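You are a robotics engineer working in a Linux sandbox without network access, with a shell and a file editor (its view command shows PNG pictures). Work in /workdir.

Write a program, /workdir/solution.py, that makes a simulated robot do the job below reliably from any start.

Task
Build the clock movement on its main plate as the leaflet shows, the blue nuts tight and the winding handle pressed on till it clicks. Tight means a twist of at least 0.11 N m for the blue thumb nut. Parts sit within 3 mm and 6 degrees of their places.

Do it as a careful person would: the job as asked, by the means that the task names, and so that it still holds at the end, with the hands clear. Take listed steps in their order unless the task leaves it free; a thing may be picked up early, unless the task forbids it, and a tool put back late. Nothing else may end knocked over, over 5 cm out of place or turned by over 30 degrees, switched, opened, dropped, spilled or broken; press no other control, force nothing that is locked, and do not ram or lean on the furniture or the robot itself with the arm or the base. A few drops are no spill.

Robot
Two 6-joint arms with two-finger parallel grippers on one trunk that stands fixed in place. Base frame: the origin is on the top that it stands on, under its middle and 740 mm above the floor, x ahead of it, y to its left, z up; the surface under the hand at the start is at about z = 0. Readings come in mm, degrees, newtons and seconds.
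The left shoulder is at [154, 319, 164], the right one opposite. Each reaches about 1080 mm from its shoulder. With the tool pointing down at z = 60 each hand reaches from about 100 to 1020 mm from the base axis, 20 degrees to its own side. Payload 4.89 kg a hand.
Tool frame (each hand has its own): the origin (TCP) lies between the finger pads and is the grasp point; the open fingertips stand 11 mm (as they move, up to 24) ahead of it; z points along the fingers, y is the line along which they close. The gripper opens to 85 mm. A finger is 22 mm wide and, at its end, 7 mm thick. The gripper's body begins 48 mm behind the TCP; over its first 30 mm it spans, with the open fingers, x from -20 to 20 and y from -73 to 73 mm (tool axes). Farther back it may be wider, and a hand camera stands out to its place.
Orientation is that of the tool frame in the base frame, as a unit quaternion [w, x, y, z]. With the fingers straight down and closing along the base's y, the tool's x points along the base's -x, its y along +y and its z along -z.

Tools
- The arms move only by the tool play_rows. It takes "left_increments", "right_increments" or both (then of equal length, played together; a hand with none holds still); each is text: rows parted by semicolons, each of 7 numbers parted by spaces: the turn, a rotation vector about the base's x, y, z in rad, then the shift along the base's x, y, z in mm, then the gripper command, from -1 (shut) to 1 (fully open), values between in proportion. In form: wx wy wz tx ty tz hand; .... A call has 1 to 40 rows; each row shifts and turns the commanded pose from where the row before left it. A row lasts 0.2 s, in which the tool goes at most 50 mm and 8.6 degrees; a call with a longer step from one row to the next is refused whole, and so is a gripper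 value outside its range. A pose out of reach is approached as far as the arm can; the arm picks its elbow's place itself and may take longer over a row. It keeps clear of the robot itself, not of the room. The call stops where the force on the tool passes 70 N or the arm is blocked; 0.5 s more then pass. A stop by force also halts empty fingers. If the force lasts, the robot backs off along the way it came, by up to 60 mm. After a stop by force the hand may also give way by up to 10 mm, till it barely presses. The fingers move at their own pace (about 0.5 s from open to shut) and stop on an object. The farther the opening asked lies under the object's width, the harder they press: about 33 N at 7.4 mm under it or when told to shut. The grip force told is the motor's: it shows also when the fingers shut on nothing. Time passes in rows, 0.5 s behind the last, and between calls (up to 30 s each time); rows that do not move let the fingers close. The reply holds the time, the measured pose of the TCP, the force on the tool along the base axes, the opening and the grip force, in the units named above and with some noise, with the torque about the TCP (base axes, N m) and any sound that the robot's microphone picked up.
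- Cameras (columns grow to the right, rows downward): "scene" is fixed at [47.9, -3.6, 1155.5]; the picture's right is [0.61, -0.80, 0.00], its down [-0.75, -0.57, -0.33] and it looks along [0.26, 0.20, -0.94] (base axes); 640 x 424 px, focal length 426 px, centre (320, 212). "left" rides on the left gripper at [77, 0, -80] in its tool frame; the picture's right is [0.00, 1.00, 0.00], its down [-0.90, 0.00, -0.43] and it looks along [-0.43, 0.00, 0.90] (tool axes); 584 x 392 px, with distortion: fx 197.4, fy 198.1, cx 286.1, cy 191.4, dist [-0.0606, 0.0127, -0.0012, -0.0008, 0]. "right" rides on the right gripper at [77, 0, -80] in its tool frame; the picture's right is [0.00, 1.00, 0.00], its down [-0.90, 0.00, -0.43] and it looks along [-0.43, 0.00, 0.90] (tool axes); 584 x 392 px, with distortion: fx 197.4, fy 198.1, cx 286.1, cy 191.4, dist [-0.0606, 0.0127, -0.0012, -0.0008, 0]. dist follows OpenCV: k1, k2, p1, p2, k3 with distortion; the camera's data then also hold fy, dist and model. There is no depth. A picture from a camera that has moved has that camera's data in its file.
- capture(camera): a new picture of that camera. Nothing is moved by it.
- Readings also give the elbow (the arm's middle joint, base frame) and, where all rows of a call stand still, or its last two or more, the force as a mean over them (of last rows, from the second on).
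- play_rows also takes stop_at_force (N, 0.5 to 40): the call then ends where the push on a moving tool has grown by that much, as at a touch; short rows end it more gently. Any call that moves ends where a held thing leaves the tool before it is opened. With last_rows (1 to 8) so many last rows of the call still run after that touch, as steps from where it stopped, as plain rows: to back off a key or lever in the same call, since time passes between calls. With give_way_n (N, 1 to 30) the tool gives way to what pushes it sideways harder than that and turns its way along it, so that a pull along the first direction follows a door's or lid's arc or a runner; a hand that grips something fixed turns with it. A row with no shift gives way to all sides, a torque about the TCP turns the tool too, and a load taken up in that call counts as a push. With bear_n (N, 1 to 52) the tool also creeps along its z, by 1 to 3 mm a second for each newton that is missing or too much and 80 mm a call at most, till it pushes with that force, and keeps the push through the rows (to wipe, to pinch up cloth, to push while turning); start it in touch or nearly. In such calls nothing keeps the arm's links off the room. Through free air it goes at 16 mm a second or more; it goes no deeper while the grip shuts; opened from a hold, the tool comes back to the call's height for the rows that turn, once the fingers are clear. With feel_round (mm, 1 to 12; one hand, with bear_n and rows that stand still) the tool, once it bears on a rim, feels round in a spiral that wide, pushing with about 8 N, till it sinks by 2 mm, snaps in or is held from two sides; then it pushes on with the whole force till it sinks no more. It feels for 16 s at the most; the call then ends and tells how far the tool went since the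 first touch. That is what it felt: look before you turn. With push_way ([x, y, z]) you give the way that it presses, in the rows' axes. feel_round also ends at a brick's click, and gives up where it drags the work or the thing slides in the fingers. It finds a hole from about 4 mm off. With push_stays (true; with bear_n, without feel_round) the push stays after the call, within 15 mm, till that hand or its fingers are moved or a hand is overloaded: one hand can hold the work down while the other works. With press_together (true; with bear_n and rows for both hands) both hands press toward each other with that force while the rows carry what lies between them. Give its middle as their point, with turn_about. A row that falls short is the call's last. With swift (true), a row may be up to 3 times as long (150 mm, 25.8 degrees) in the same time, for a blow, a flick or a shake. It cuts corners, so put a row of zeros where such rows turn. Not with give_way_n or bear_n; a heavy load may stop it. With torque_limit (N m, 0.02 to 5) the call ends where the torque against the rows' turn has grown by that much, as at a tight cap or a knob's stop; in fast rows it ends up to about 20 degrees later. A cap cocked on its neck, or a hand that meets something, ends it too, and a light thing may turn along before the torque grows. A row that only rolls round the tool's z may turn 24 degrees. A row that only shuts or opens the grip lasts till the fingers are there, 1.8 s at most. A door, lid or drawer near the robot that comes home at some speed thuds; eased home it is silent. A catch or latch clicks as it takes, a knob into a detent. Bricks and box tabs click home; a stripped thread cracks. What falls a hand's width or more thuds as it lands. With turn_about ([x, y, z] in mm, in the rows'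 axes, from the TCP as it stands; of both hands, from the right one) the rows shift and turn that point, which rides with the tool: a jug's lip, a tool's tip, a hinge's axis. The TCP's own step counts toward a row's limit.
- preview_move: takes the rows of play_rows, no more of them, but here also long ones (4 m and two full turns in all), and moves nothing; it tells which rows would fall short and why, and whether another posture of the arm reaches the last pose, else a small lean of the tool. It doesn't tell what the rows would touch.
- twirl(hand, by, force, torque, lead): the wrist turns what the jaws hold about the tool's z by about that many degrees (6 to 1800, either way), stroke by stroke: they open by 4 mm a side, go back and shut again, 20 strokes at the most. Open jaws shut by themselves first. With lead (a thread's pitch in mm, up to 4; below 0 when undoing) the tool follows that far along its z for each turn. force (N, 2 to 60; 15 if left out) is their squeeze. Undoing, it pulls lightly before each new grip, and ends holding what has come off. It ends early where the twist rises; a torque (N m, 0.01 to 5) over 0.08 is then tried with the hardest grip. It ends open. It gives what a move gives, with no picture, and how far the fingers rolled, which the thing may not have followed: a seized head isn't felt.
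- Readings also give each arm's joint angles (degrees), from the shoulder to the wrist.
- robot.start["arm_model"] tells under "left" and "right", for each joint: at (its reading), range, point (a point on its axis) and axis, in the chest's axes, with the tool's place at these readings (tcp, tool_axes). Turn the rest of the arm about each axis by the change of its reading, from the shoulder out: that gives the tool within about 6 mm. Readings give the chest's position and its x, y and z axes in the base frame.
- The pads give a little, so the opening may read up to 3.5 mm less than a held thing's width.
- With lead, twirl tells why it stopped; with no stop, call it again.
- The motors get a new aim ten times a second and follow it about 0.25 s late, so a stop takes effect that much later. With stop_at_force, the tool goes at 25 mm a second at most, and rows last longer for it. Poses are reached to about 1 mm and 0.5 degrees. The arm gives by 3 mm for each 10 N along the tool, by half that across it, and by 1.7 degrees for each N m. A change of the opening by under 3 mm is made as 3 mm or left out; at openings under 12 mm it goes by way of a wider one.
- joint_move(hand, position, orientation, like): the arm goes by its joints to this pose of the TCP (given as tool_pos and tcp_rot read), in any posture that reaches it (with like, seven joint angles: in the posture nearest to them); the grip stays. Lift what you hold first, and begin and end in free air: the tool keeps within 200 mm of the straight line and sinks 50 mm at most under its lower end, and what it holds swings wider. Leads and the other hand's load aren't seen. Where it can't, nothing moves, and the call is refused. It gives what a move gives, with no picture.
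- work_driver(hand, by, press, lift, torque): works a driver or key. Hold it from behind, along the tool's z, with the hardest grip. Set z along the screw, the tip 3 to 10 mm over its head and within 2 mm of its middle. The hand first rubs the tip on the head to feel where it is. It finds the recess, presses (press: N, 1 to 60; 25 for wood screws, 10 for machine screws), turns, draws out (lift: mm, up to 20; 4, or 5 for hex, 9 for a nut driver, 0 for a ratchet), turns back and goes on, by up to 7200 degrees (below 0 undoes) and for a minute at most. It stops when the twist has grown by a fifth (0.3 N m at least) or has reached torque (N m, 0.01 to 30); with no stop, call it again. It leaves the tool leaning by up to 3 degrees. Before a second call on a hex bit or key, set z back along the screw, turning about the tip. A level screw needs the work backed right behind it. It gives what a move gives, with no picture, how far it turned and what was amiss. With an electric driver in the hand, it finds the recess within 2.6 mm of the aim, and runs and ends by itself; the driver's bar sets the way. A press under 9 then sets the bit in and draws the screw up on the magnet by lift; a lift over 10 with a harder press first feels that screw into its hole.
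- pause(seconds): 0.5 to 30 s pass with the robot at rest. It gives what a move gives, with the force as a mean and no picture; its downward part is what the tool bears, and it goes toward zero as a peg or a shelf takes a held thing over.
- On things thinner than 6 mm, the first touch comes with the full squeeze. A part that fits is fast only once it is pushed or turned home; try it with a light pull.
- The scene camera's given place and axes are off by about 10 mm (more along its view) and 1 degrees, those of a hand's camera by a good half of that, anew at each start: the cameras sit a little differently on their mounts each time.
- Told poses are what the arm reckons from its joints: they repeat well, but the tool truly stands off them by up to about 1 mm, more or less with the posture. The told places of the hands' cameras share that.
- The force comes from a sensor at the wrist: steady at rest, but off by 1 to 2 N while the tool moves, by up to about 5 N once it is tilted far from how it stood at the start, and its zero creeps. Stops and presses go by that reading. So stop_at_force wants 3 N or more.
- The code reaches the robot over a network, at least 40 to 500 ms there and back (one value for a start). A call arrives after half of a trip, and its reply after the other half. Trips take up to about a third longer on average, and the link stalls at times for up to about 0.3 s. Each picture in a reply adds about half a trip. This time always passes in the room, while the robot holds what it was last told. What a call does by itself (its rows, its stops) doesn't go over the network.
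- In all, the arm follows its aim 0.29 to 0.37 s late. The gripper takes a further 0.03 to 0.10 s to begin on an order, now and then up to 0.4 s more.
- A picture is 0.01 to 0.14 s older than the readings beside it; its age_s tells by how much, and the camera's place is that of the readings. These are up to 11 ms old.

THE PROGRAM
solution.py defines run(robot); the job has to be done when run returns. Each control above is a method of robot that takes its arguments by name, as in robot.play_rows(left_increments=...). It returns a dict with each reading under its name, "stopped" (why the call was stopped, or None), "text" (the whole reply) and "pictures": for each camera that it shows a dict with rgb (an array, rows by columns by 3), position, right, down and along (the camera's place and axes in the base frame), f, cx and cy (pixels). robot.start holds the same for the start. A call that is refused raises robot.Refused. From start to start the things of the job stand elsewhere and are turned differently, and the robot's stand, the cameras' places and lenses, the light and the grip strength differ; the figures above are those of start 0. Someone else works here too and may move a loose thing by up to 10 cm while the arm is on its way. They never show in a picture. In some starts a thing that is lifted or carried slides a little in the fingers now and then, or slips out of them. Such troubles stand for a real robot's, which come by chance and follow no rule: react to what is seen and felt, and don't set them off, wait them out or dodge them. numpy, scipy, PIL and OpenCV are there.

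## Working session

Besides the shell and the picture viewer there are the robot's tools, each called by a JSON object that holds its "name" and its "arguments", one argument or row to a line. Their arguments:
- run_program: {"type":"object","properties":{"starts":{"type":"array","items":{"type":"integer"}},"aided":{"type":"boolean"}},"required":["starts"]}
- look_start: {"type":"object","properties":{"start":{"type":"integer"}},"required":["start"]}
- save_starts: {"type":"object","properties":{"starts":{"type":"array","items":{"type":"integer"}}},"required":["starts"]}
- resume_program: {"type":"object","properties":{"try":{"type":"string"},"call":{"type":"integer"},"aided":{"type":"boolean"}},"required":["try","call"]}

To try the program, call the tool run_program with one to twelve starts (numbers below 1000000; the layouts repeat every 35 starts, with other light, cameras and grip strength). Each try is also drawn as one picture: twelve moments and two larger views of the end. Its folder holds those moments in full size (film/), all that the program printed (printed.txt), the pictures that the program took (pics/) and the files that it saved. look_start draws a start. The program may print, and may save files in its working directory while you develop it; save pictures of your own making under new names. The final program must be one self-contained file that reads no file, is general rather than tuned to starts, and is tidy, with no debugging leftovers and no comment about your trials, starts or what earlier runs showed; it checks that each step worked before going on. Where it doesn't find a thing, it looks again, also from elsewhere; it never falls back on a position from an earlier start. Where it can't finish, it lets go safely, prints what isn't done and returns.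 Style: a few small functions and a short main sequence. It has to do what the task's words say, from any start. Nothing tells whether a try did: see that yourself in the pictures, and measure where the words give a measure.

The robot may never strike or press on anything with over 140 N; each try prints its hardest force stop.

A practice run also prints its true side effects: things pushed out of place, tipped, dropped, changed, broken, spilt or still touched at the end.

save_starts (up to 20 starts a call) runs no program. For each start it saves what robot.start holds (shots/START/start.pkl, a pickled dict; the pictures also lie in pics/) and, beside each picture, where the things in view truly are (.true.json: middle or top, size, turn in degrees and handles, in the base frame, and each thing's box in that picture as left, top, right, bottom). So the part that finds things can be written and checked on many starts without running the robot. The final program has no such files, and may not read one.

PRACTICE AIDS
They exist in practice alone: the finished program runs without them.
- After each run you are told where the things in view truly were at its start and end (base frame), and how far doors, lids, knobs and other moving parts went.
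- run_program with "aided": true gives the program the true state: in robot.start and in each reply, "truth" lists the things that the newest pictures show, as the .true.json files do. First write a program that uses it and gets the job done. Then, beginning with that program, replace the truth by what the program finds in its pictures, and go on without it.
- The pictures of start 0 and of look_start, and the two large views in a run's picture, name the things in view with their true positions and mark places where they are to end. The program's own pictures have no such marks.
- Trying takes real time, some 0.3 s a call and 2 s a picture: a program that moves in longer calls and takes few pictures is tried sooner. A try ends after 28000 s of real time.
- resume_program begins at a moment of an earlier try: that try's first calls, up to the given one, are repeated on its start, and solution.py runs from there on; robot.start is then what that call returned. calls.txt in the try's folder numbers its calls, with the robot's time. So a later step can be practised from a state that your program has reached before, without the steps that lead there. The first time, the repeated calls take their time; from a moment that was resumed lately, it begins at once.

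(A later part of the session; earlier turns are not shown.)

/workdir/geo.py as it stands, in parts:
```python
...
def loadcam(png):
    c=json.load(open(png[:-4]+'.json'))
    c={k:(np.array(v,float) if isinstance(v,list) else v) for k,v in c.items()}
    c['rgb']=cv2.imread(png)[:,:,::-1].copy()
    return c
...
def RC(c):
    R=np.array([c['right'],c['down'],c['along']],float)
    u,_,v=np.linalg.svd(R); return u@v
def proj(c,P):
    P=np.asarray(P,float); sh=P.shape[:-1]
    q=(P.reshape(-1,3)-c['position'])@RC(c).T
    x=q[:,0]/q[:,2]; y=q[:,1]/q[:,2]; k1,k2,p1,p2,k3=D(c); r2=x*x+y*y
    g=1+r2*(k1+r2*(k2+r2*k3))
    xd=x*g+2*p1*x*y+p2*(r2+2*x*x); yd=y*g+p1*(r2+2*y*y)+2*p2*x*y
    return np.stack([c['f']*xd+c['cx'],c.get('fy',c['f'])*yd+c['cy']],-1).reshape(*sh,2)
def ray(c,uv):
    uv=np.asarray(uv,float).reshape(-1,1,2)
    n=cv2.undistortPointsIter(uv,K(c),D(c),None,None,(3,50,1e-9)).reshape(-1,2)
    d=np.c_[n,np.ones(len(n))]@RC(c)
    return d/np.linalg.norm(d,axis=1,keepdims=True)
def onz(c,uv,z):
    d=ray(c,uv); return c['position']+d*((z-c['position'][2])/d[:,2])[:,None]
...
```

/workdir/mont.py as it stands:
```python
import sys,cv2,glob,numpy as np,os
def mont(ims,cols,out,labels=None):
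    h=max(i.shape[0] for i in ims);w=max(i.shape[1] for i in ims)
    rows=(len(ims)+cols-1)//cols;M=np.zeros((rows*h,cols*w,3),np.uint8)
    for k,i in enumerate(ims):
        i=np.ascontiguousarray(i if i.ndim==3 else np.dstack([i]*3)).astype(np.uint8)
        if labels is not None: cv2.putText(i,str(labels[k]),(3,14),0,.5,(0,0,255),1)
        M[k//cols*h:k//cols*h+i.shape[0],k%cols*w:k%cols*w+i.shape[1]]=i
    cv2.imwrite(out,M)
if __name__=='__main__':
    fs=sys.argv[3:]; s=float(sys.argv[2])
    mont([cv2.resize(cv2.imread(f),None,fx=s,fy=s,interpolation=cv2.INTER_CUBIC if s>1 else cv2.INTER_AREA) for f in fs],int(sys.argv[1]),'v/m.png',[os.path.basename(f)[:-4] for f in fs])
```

View /workdir/v/m1.png

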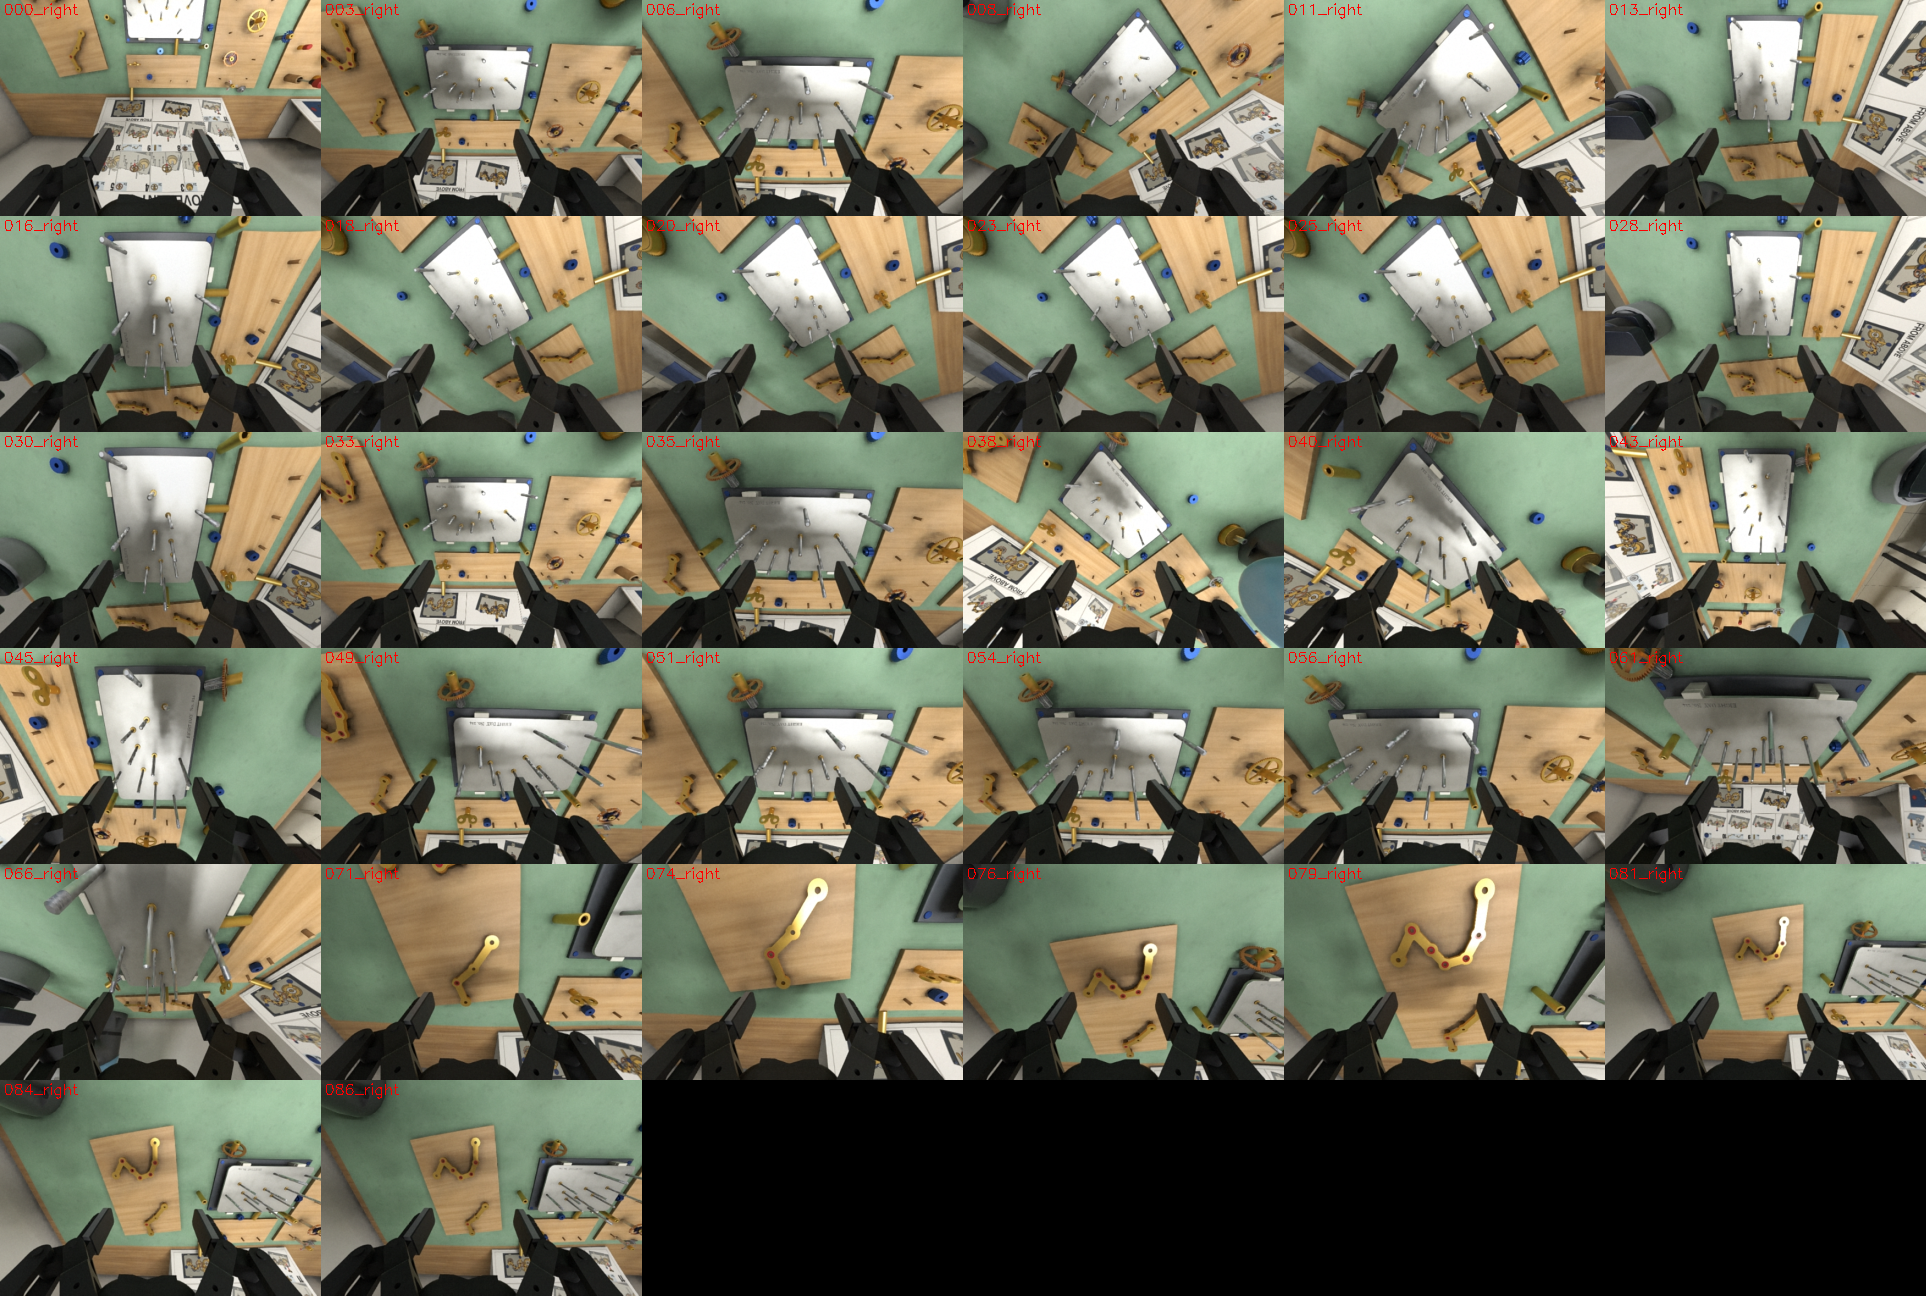

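View /workdir/v/m.png

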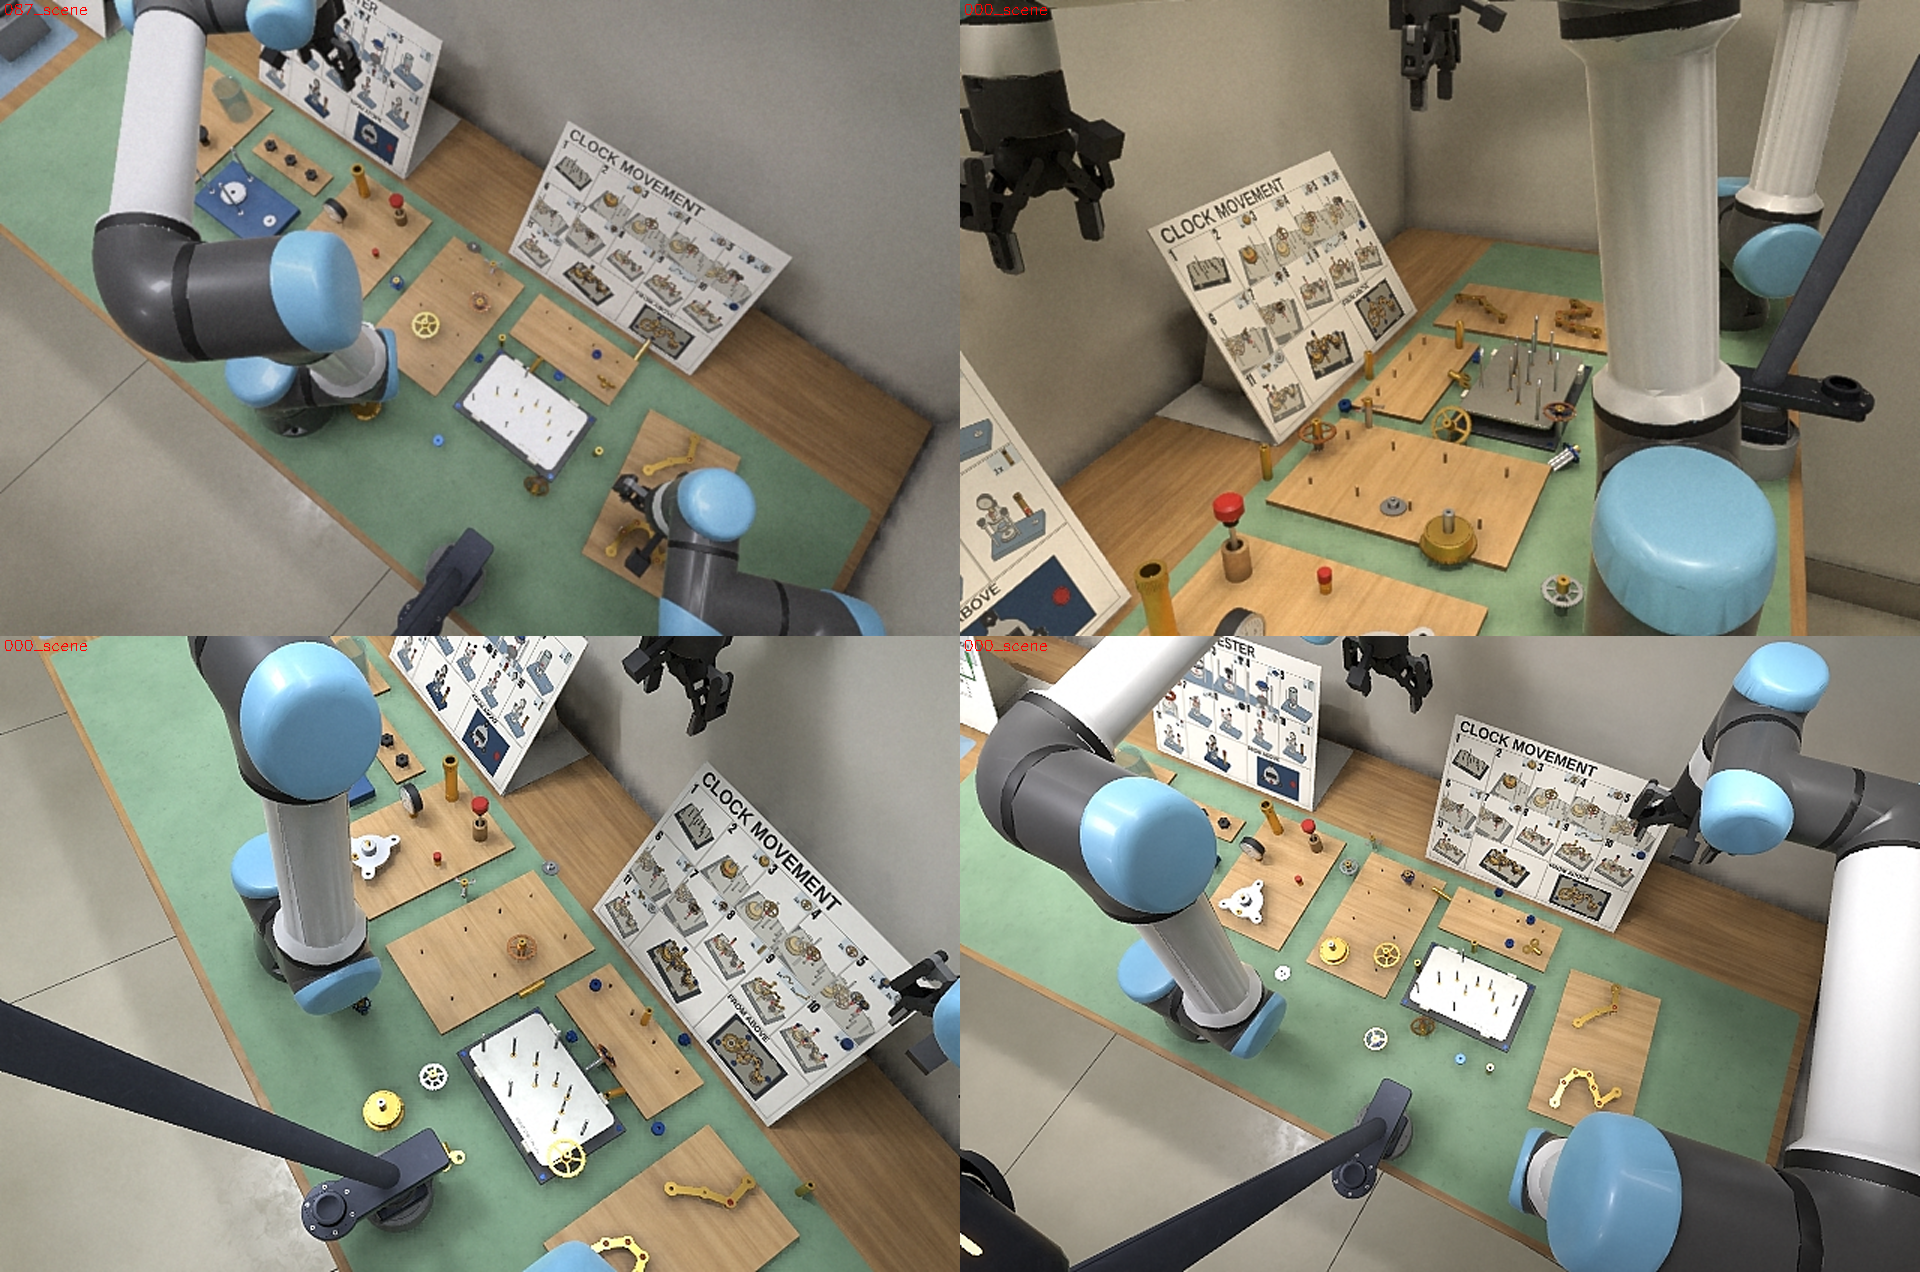

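```bash
cd /workdir; P=runs/006_start0/pics; ls $P | grep png | tr '\n' ' '; cat $P/086_right.json; echo; cat > kin.py <<'E'
import numpy as np,pickle
from scipy.spatial.transform import Rotation as Rot
from scipy.optimize import least_squares
M=pickle.load(open('/workdir/shots/0/start.pkl','rb'))['arm_model']
def fk(h,q):
    m=M[h];R=np.eye(3);t=np.zeros(3);pts=[]
    for i in range(7):
        p=np.array(m['point'][i]);a=np.array(m['axis'][i]);pts.append(R@p+t)
        if i==2: continue
        Ri=Rot.from_rotvec(a/np.linalg.norm(a)*np.radians(q[i]-m['at'][i])).as_matrix()
        t=R@(p-Ri@p)+t;R=R@Ri
    return R@np.array(m['tcp'])+t+[0,0,164],R@np.array(m['tool_axes']).T,np.array(pts)+[0,0,164]
def ik(h,p,R,q0=None):
    q0=np.array(M[h]['at'] if q0 is None else q0,float)
    def f(q):
        a,b,_=fk(h,q);return np.r_[a-p,200*Rot.from_matrix(b@R.T).as_rotvec(),q[2]]
    return least_squares(f,q0).x
E
python3 - <<'E'
from geo import *
from kin import *
np.set_printoptions(precision=1,suppress=True)
c=loadcam('runs/006_start0/pics/087_scene.png')
print('table corner',onz(c,[[935/1.5,425/1.5],[850/1.5,580/1.5],[868/1.5,513/1.5]],0))
print('stand',onz(c,[[455/1.5,577/1.5]],40))
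for n in ('084','086'):
    c=loadcam(f'runs/006_start0/pics/{n}_right.png');p=c['position']+[77,0,-80];print(p)
    q=ik('right',p,np.diag([-1.,1,-1]));print(q,fk('right',q)[2])
for h in M:
    print(h,fk(h,[0,0,0,0,0,0,0])[0],fk(h,[0,0,0,0,0,0,0])[1],fk(h,[0,0,0,0,0,0,0])[2],sep='\n')
    print(h,fk(h,[0,0,0,90,90,90,0])[0],fk(h,[0,0,0,90,90,90,0])[1],fk(h,[0,0,0,90,90,90,0])[2],sep='\n')
E
python3 mont.py 2 1.65 $P/061_right.png $P/066_right.png $P/013_right.png $P/045_right.png
```

```text
000_left.png 000_right.png 000_scene.png 003_right.png 006_right.png 008_right.png 011_right.png 013_right.png 016_right.png 018_right.png 020_right.png 023_right.png 025_right.png 028_right.png 030_right.png 033_right.png 035_right.png 038_right.png 040_right.png 043_right.png 045_right.png 049_right.png 051_right.png 054_right.png 056_right.png 061_right.png 066_right.png 071_right.png 074_right.png 076_right.png 079_right.png 081_right.png 084_right.png 086_right.png 087_scene.png {"position": [172.9, -181.6, 248.7], "right": [0.0131, 0.9999, -0.0045], "down": [0.9026, -0.01, 0.4303], "along": [0.4303, -0.0097, -0.9027], "f": 197.4, "cx": 286.1, "cy": 191.4, "fy": 198.1, "dist": [-0.0606, 0.0127, -0.0012, -0.0008, 0], "model": "radial", "age_s": 0.039}
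table corner [[ 706.6 -538.4    0. ]
 [ 376.1 -533.4    0. ]
 [ 493.  -509.6    0. ]]
stand [[-18.7  -3.4  40. ]]
[ 249.8 -182.8  168.3]
[ 25.2 -27.6   0.  137.  109.4  90.   25.2] [[  60.  -420.   164. ]
 [   1.4 -295.1  164. ]
 [   1.4 -295.1  164. ]
 [-121.5 -497.5  540.5]
 [ 213.2 -340.3  410.4]
 [ 159.2 -225.3  410.4]
 [ 249.7 -182.8  310.4]]
[ 249.9 -181.6  168.7]
[ 25.4 -27.5  -0.  136.9 109.4  90.   25.4] [[  60.  -420.   164. ]
 [   0.9 -295.3  164. ]
 [   0.9 -295.3  164. ]
 [-120.1 -497.7  541.1]
 [ 213.9 -339.2  410.8]
 [ 159.5 -224.4  410.8]
 [ 249.8 -181.6  310.8]]
left
[160.   44.  981.1]
[[-1. -0.  0.]
 [-0. -0. -1.]
 [ 0. -1.  0.]]
[[ 60.  420.  164. ]
 [ 60.  282.  164. ]
 [ 60.  282.  164. ]
 [ 59.9 413.  589. ]
 [ 59.9 413.  981. ]
 [ 59.9 286.  981. ]
 [160.  186.1 981. ]]
left
[552. 286. 347.]
[[-1. -0. -0.]
 [-0.  1. -0.]
 [ 0. -0. -1.]]
[[ 60.  420.  164. ]
 [ 60.  282.  164. ]
 [ 60.  282.  164. ]
 [ 59.9 413.  589. ]
 [452.  413.  589. ]
 [452.  286.  589. ]
 [552.  286.1 489.1]]
right
[160.  -43.9 981.1]
[[-1.  0.  0.]
 [ 0. -0.  1.]
 [ 0.  1.  0.]]
[[  60.  -420.   164. ]
 [  60.  -282.   164. ]
 [  60.  -282.   164. ]
 [  59.9 -413.   589.1]
 [  60.  -413.   981.1]
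 [  60.  -286.   981.1]
 [ 160.  -186.   981. ]]
right
[ 552.  -286.   346.9]
[[-1.  0. -0.]
 [ 0.  1.  0.]
 [ 0.  0. -1.]]
[[  60.  -420.   164. ]
 [  60.  -282.   164. ]
 [  60.  -282.   164. ]
 [  59.9 -413.   589.1]
 [ 452.  -413.   589. ]
 [ 452.  -286.   589. ]
 [ 551.9 -286.   489. ]]
```

View /workdir/v/m.png

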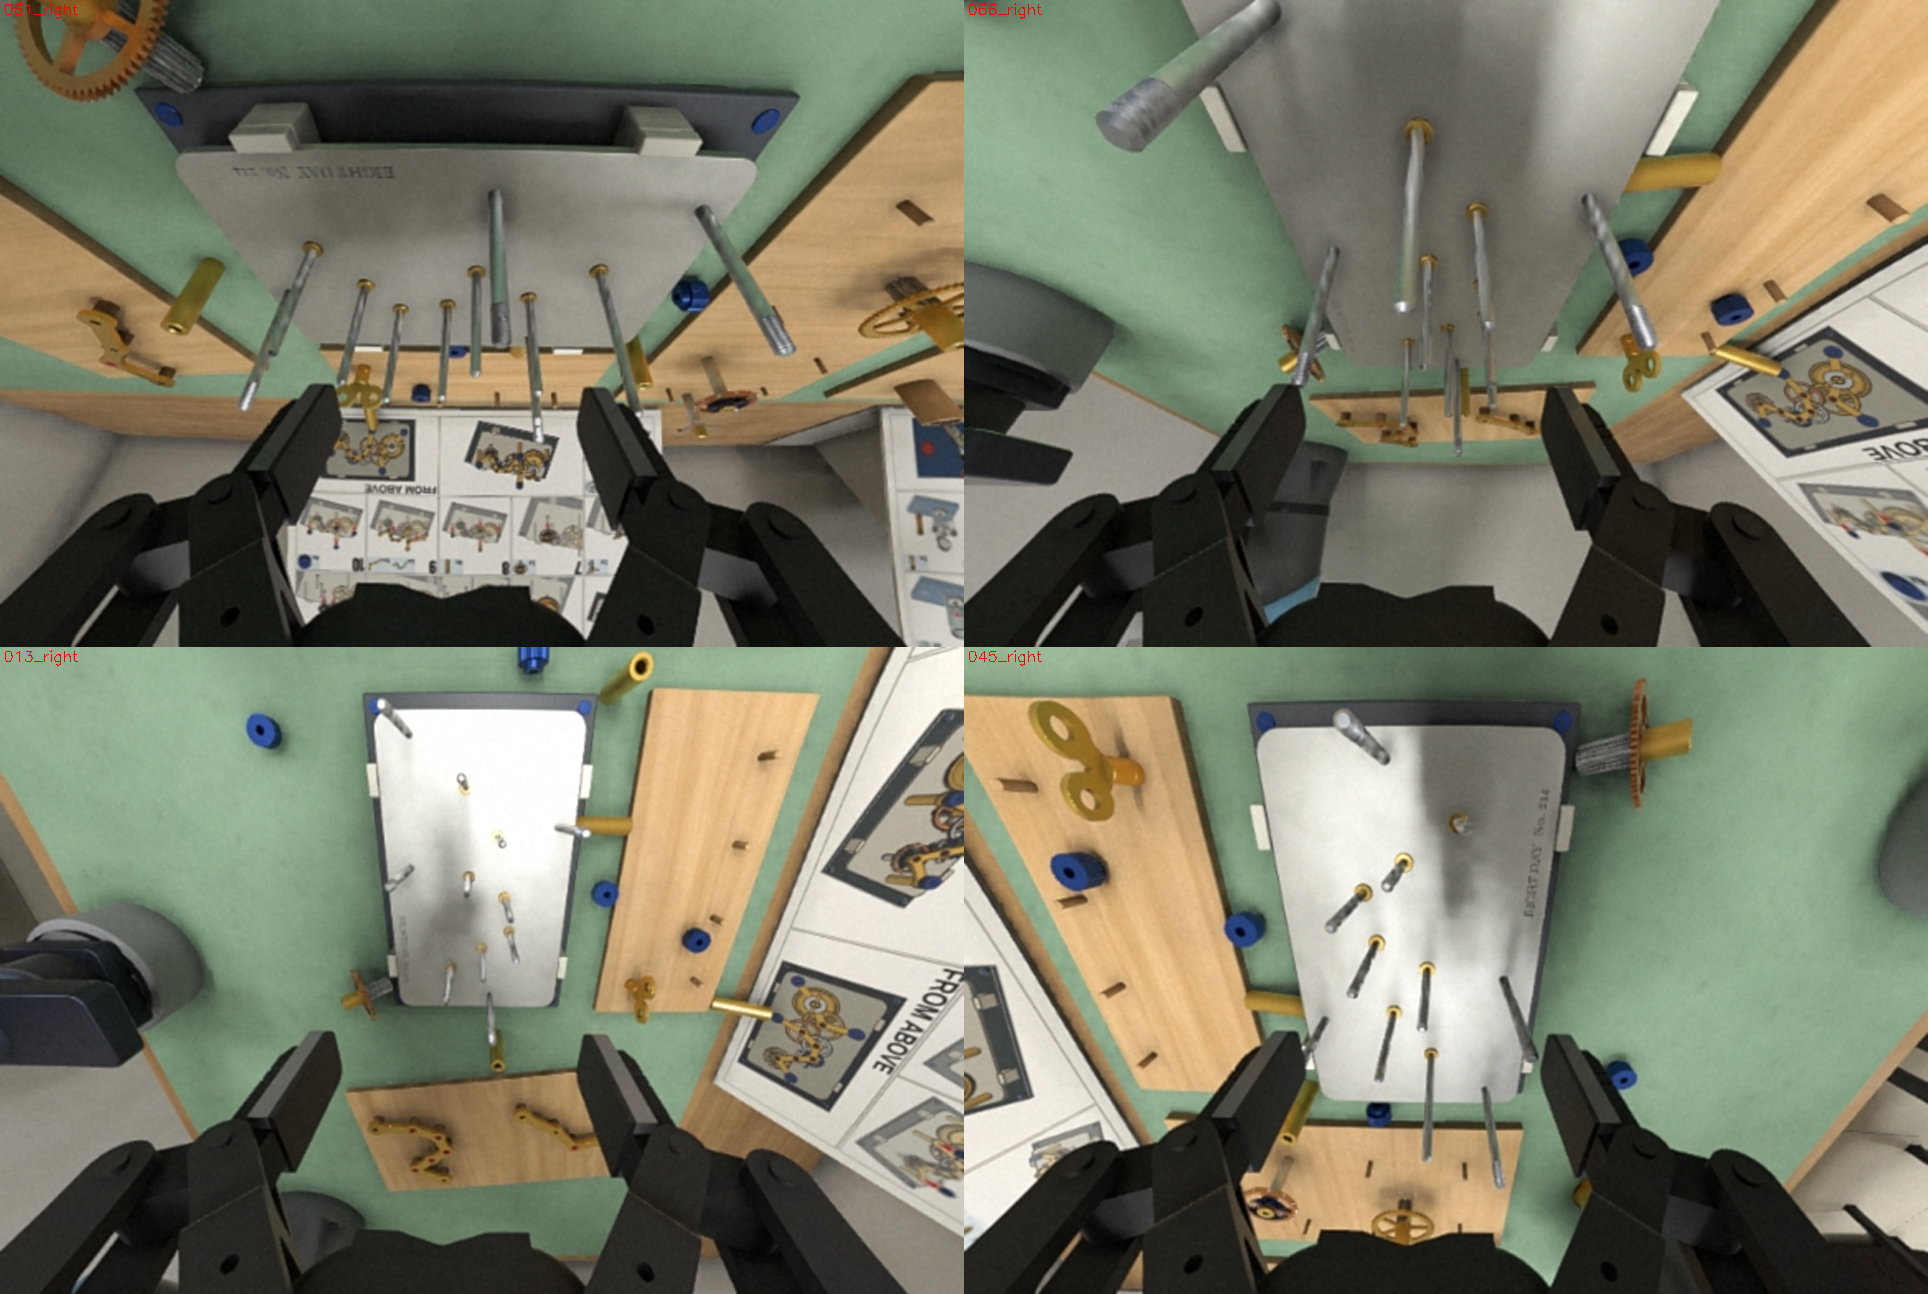

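```bash
cd /workdir
cat > ba.py <<'E'
from geo import *
import glob
from scipy.optimize import least_squares
def corr(c,x):
    """camera with mount correction x (rotvec in cam frame, shift in cam frame)"""
    c=dict(c);R=RC(c);c['position']=c['position']+x[3:6]@R
    R=Rot.from_rotvec(x[:3]).as_matrix().T@R
    c['right'],c['down'],c['along']=R;return c
def blob(c,P,rad,fn):
    uv=proj(c,P); z=(P-c['position'])@c['along']; r=rad*c['f']/z
    if z<10 or not(r<uv[0]<584-r and r<uv[1]<392-r): return None
    for it in range(3):
        Y,X=np.mgrid[:392,:584]; m=(X-uv[0])**2+(Y-uv[1])**2<r*r
        w=fn(c['rgb'][m].astype(float))
        if w.sum()<3: return None
        uv=np.array([(w*X[m]).sum(),(w*Y[m]).sum()])/w.sum()
    return uv
def blue(p):
    v=p[:,2]-(p[:,0]+p[:,1])/2
    if v.max()<40: return v*0
    lo,hi=np.percentile(v,20),np.percentile(v,92);return np.clip((v-lo)/(hi-lo+1e-6)*2-.5,0,1)
if __name__=='__main__':
    np.set_printoptions(precision=2,suppress=True)
    fs=sorted(glob.glob('runs/006_start0/pics/*_right.png'));cs={f[-13:-10]:loadcam(f) for f in fs}
    # SIFT bundle adjustment for the mount
    sift=cv2.SIFT_create(3000,contrastThreshold=.02);F={}
    for k,c in cs.items():
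        g=cv2.resize(cv2.cvtColor(c['rgb'],cv2.COLOR_RGB2GRAY),None,fx=2,fy=2,interpolation=cv2.INTER_CUBIC)
        m=np.zeros(g.shape,np.uint8);m[:450]=255;m[:660,430:700]=255
        kp,d=sift.detectAndCompute(g,m);F[k]=(np.array([p.pt for p in kp])/2-.375,d)
    ks=list(cs);M=[]
    for i,a in enumerate(ks):
        for b in ks[i+1:]:
            if np.linalg.norm(cs[a]['position']-cs[b]['position'])<25: continue
            mm=[m for m,n in cv2.BFMatcher().knnMatch(F[a][1],F[b][1],k=2) if m.distance<.65*n.distance]
            if len(mm)>8: M.append((a,b,F[a][0][[m.queryIdx for m in mm]],F[b][0][[m.trainIdx for m in mm]]))
    print(len(M),sum(len(m[2]) for m in M))
    def res(x):
        o=[];cc={k:corr(c,x) for k,c in cs.items()}
        for a,b,u,v in M:
            A,B=cc[a],cc[b];d1=ray(A,u+x[6:8]);d2=ray(B,v+x[6:8]);t=B['position']-A['position'];t/=np.linalg.norm(t)
            o.append(197*(np.cross(d1,d2)@t)/np.sqrt((np.cross(d1,t)**2).sum(1)+(np.cross(d2,t)**2).sum(1)))
        return np.r_[np.concatenate(o),x[6:8]*3]
    r=least_squares(res,np.zeros(8),loss='cauchy',f_scale=1,x_scale=[.01]*3+[1]*5);r=least_squares(res,r.x,loss='cauchy',f_scale=.3,x_scale=[.01]*3+[1]*5)
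    print(np.degrees(r.x[:3]),r.x[3:],np.median(abs(res(np.zeros(8)))),np.median(abs(res(r.x))));np.save('mount0R.npy',r.x)
E
time python3 ba.py
```

```text
316 6989
[ 0.18 -0.17 -0.67] [ 4.93 -0.32  1.08  0.12  0.06] 4.3855345425743035 3.664174963833102
real	0m12.159s
user	0m16.915s
sys	0m0.512s
```

```bash
cd /workdir; cat > ba2.py <<'E'
from ba import *
import pickle
np.set_printoptions(precision=2,suppress=True,linewidth=150)
fs=sorted(glob.glob('runs/006_start0/pics/*_right.png'));cs={f[-13:-10]:loadcam(f) for f in fs}
x=np.load('mount0R.npy')[:6]
a=np.array([[375,60],[583,60]])/1.65;b=np.array([[1265-964,721-647],[1562-964,721-647]])/1.65
S=np.r_[onz(corr(cs['013'],x),a,5),onz(corr(cs['045'],x),b,5)];print(S)
pts=np.array([[1460,822],[1404,861],[1362,891],[1377,943],[1427,968],[1393,1012],[1431,1053]])-[964,647]
Cl=onz(corr(cs['045'],x),pts/1.65,24);print(Cl)
def brass(p):
    v=(p[:,0]-p[:,2])/(p.sum(1)+30)
    if v.max()<.12: return v*0
    return np.clip((v-.05)/.1,0,1)
P=np.r_[S]
for it in range(4):
    obs=[]
    for k,c in cs.items():
        cc=corr(c,x)
        for i,p in enumerate(P):
            u0=proj(cc,p)
            if u0[1]>230: continue
            uv=blob(cc,p,7,blue)
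            if uv is not None: obs.append((k,i,uv))
    def res(v):
        cc={k:corr(c,v[:6]) for k,c in cs.items()};Q=v[6:].reshape(-1,3)
        return np.concatenate([proj(cc[k],Q[i])-uv for k,i,uv in obs])
    r=least_squares(res,np.r_[x,P.ravel()],loss='cauchy',f_scale=.5,x_scale=[.01]*3+[1]*(3+P.size));x=r.x[:6];P=r.x[6:].reshape(-1,3)
    print(len(obs),np.degrees(x[:3]),x[3:],np.median(abs(r.fun)))
print(P)
for (k,i,uv),e in zip(obs,r.fun.reshape(-1,2)): print(k,i,e,end='; ')
np.save('mount0R.npy',x)
E
python3 ba2.py
```

```text
[[226.64 174.13   5.  ]
 [355.27 174.68   5.  ]
 [356.29 -34.74   5.  ]
 [226.53 -34.58   5.  ]]
[[270.65   6.52  24.  ]
 [294.99  22.74  24.  ]
 [314.92  36.18  24.  ]
 [309.78  61.89  24.  ]
 [285.16  75.33  24.  ]
 [303.99 102.26  24.  ]
 [283.26 130.55  24.  ]]
63 [ 0.19 -0.16 -0.68] [ 4.96 -0.22  1.19] 0.17613774225085876
63 [ 0.19 -0.16 -0.68] [ 4.96 -0.23  1.19] 0.1758473362677364
63 [ 0.19 -0.16 -0.68] [ 4.96 -0.23  1.19] 0.1758442687515469
63 [ 0.19 -0.16 -0.68] [ 4.96 -0.23  1.19] 0.17584307936570553
[[227.29 174.03   7.68]
 [355.19 174.23   7.39]
 [355.55 -34.05   7.67]
 [227.43 -33.94   7.22]]
000 1 [0.28 0.02]; 000 2 [0.1  0.21]; 003 0 [ 0.31 -0.09]; 003 3 [ 0.31 -0.09]; 006 0 [-0.2  -0.13]; 006 3 [-0.4   0.09]; 008 0 [ 0.01 -0.13]; 008 1 [-0.69  0.1 ]; 011 0 [ 0.18 -0.54]; 011 1 [-1.84  2.29]; 011 3 [1.11 1.1 ]; 013 0 [ 1.18 -0.23]; 013 1 [-0.01 -0.13]; 016 0 [-0.46  1.12]; 016 1 [ 0.23 -0.19]; 018 0 [0.03 3.82]; 018 1 [-0.04 -0.24]; 020 0 [0.61 3.21]; 020 1 [-0.07  0.22]; 020 2 [-1.15  0.9 ]; 023 0 [0.7  3.17]; 023 1 [-0.01  0.14]; 023 2 [-1.1   0.82]; 025 0 [0.5  3.23]; 025 1 [ 0.04 -0.19]; 028 0 [ 1.12 -0.18]; 028 1 [ 0.09 -0.12]; 030 0 [-0.2   1.81]; 030 1 [-0.21  0.3 ]; 033 0 [0.04 0.05]; 033 3 [-0.07  0.13]; 035 0 [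 0.16 -0.32]; 035 3 [ 0.17 -0.03]; 038 0 [-0.06  0.07]; 038 2 [0.9  0.54]; 038 3 [ 0.12 -0.09]; 040 0 [-0.49  0.4 ]; 040 2 [2.03 3.15]; 040 3 [-0.01 -0.11]; 043 0 [-1.17 -0.48]; 043 2 [ 0.01 -0.38]; 043 3 [-0.04 -0.05]; 045 2 [-0.38  0.04]; 045 3 [-0.23  0.15]; 049 0 [ 0.17 -0.06]; 049 3 [ 0.26 -0.28]; 051 0 [ 0.28 -0.04]; 051 3 [-0.09  0.13]; 054 0 [-0.11  0.01]; 054 3 [-0.73  0.13]; 056 0 [ 0.11 -0.07]; 056 3 [-0.35  0.15]; 061 0 [-0.02  0.02]; 061 3 [ 0.19 -0.12]; 071 2 [0.13 0.22]; 074 2 [-0.17 -0.23]; 076 3 [ 0.04 -0.14]; 079 3 [-0.06 -0.23]; 081 3 [0.02 0.04]; 084 0 [-0.22  0.26]; 084 3 [ 0.07 -0.05]; 086 0 [-0.1   0.22]; 086 3 [ 0.02 -0.04]; 
```

```bash
cd /workdir; cat > rect.py <<'E'
from ba import *
from mont import mont
def plane(c,o,u,v,ur,vr,sc):
    U,V=np.meshgrid(np.arange(ur[0],ur[1],1/sc),np.arange(vr[1],vr[0],-1/sc))
    P=np.array(o)+U[...,None]*np.array(u)+V[...,None]*np.array(v)
    uv=proj(c,P).astype(np.float32);q=(P-c['position'])@RC(c).T
    bad=(q[...,2]<1)|(np.hypot(q[...,0],q[...,1])/q[...,2]>2.1);uv[bad]=-9
    return cv2.remap(c['rgb'][:,:,::-1].copy(),uv[...,0],uv[...,1],cv2.INTER_CUBIC)
def ticks(im,ur,vr,sc,st=5):
    im=im.copy()
    for z in range(int(np.ceil(vr[0]/st)*st),int(vr[1]),st):
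        y=int((vr[1]-z)*sc);cv2.line(im,(0,y),(8,y),(255,0,255));cv2.line(im,(im.shape[1]-8,y),(im.shape[1],y),(255,0,255))
        if z%(2*st)==0: cv2.putText(im,str(z),(9,y+4),0,.4,(255,0,255))
    for u in range(int(np.ceil(ur[0]/st)*st),int(ur[1]),st):
        x=int((u-ur[0])*sc);cv2.line(im,(x,im.shape[0]-(16 if u==0 else 8)),(x,im.shape[0]),(255,0,255));cv2.line(im,(x,0),(x,16 if u==0 else 8),(255,0,255))
    return im
def side(c,o,ur,vr,sc,ax=(0,0,1.)):
    ax=np.array(ax,float);d=np.array(o)-c['position'];u=np.cross(d,ax);u/=np.linalg.norm(u)
    return ticks(plane(c,o,u,ax,ur,vr,sc),ur,vr,sc)
E
cat > t.py <<'E'
from rect import *
np.set_printoptions(precision=2,suppress=True,linewidth=150)
x=np.load('mount0R.npy')
fs=sorted(glob.glob('runs/006_start0/pics/*_right.png'));cs={f[-13:-10]:corr(loadcam(f),x) for f in fs}
O=np.array([291.4,70.1,0])
out=[]
for z in (22,26):
    ims=[plane(cs[k],O+[0,0,z],[0,-1,0],[1,0,0],(-115,115),(-75,75),4).astype(float) for k in ('006','016','045','011','040','051','054')]
    out.append(ticks(np.median(ims,0).astype(np.uint8),(-115,115),(-75,75),4,10))
out+=[ticks(plane(cs[k],O+[0,0,24],[0,-1,0],[1,0,0],(-115,115),(-75,75),4),(-115,115),(-75,75),4,10) for k in ('016','045')]
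mont(out,2,'v/m.png')
E
python3 t.py
```

```text
(no output)
```

View /workdir/v/m.png

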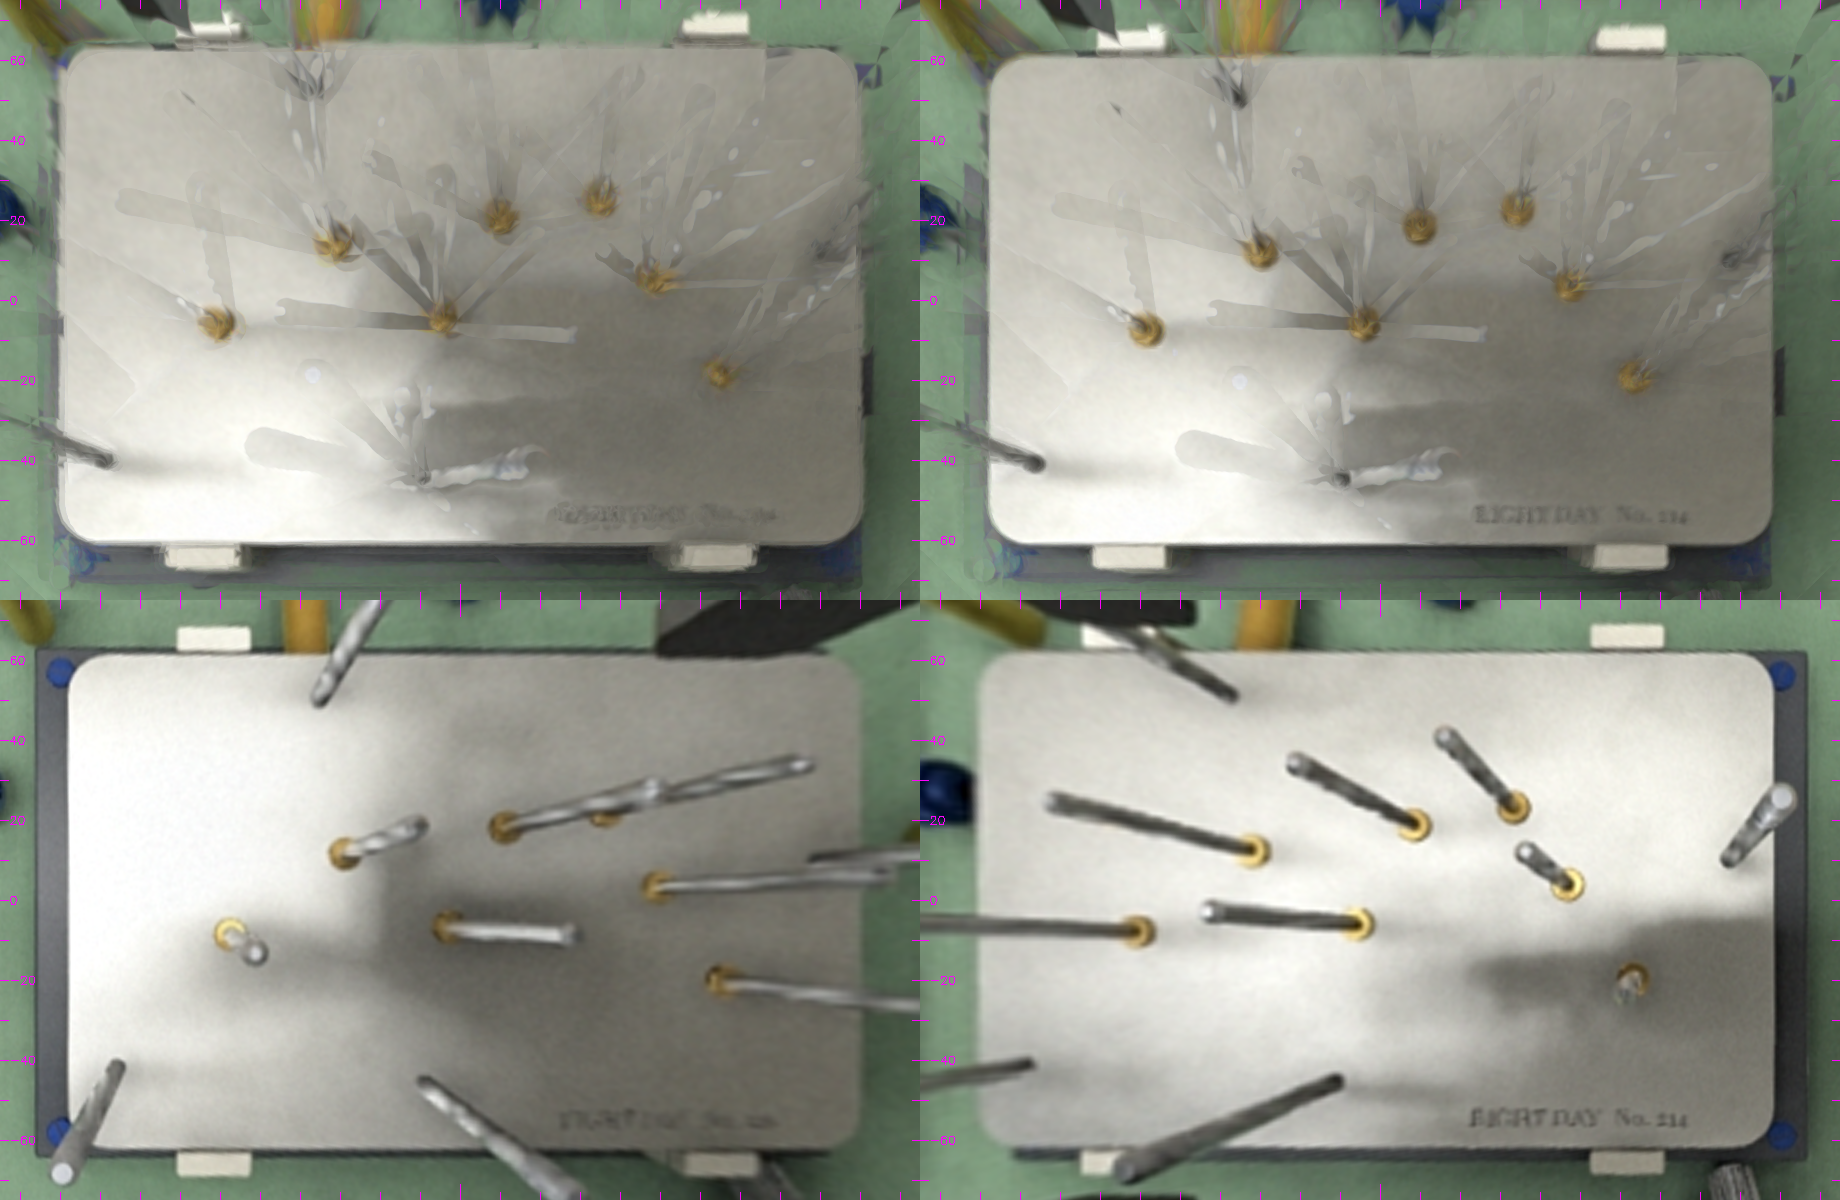

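```bash
cd /workdir; cat > t.py <<'E'
from rect import *
from scipy.ndimage import map_coordinates
np.set_printoptions(precision=2,suppress=True,linewidth=150)
x=np.load('mount0R.npy')
fs=sorted(glob.glob('runs/006_start0/pics/*_right.png'));cs={f[-13:-10]:corr(loadcam(f),x) for f in fs}
O=np.array([291.4,70.1,0])
pins=np.array([(-58.5,-7.3),(-30,12),(-4,-6),(9.8,18.5),(34.3,22.5),(47.3,3.5),(63.5,-19.5),(-86,-41),(-35,50),(-9.5,-45),(88,10)])
W=lambda p:O+[p[1],-p[0],0]
ks=['006','011','016','030','035','040','045','049','051','054','056','061','066']
res=[]
for i,p in enumerate(pins):
    P=W(p)
    for it in range(3):
        A=[];B=[];ws=[]
        for k in ks:
            c=cs[k];d=P-c['position'];d[2]=0
            if np.linalg.norm(d)<35: continue
            uv=proj(c,P+np.array([[0,0,32],[0,0,66]]))
            if uv[:,1].max()>225 or uv.min()<5 or uv[:,0].max()>580: continue
            u=np.cross(d,[0,0,1.]);u/=np.linalg.norm(u)
            im=plane(c,P,u,[0,0,1.],(-5,5.01),(34,66),10).astype(float)
            g=np.median(np.linalg.norm(np.gradient(im,axis=1),axis=2),0);t=np.arange(len(g))/10-5
            r0=2 if i<7 else 2.5
            l=np.argmax(g*np.exp(-(t+r0)**2/1.5));r=np.argmax(g*np.exp(-(t-r0)**2/1.5))
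            A.append(u[:2]);B.append((t[l]+t[r])/2);ws.append(t[r]-t[l])
        A=np.array(A);B=np.array(B)
        s=least_squares(lambda v:A@v-B,[0,0],loss='cauchy',f_scale=.15);P[:2]+=s.x
    res.append([-(P-O)[1],(P-O)[0]]);print(i,np.array(res[-1]),'d',np.median(ws),len(B),s.fun)
out=[]
for k in ('066','061'):
  for i in (0,1,2,3,6,7,8,9):
    out.append(side(cs[k],W(res[i]),(-9,9),(20,100),7))
mont(out,16,'v/m.png')
E
python3 t.py
```

```text
0 [-57.42  -8.39] d 3.7 9 [-0.01 -0.08 -0.01 -0.13 -0.05  0.04  0.66  0.13 -0.09]
1 [-29.54  11.78] d 3.4000000000000004 5 [-0.3   0.    0.1   0.04 -0.44]
2 [-4.3  -6.49] d 3.1999999999999997 9 [ 0.18 -0.2  -0.03 -0.03  0.28 -0.58 -0.27 -0.07  0.02]
3 [10.39 17.84] d 4.050000000000001 2 [0. 0.]
4 [34.32 22.33] d 3.7 2 [ 0. -0.]
5 [47.29  2.96] d 3.9000000000000004 2 [ 0. -0.]
6 [ 63.47 -19.39] d 3.1000000000000005 8 [ 0.1  -0.   -0.2   0.01  0.1   0.05 -0.11 -0.05]
7 [-85.75 -41.04] d 4.699999999999999 11 [-0.03 -0.24  0.16  0.01 -0.23  0.01  0.01  0.02  0.04  0.03 -0.2 ]
8 [-35.46  49.9 ] d 4.800000000000001 3 [-0.03  0.03 -0.  ]
9 [ -9.93 -44.9 ] d 4.6 9 [-0.13 -0.15 -0.05 -0.06 -0.11 -0.2   0.08 -0.03 -0.29]
10 [87.78 11.14] d 4.8 2 [ 0. -0.]
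```

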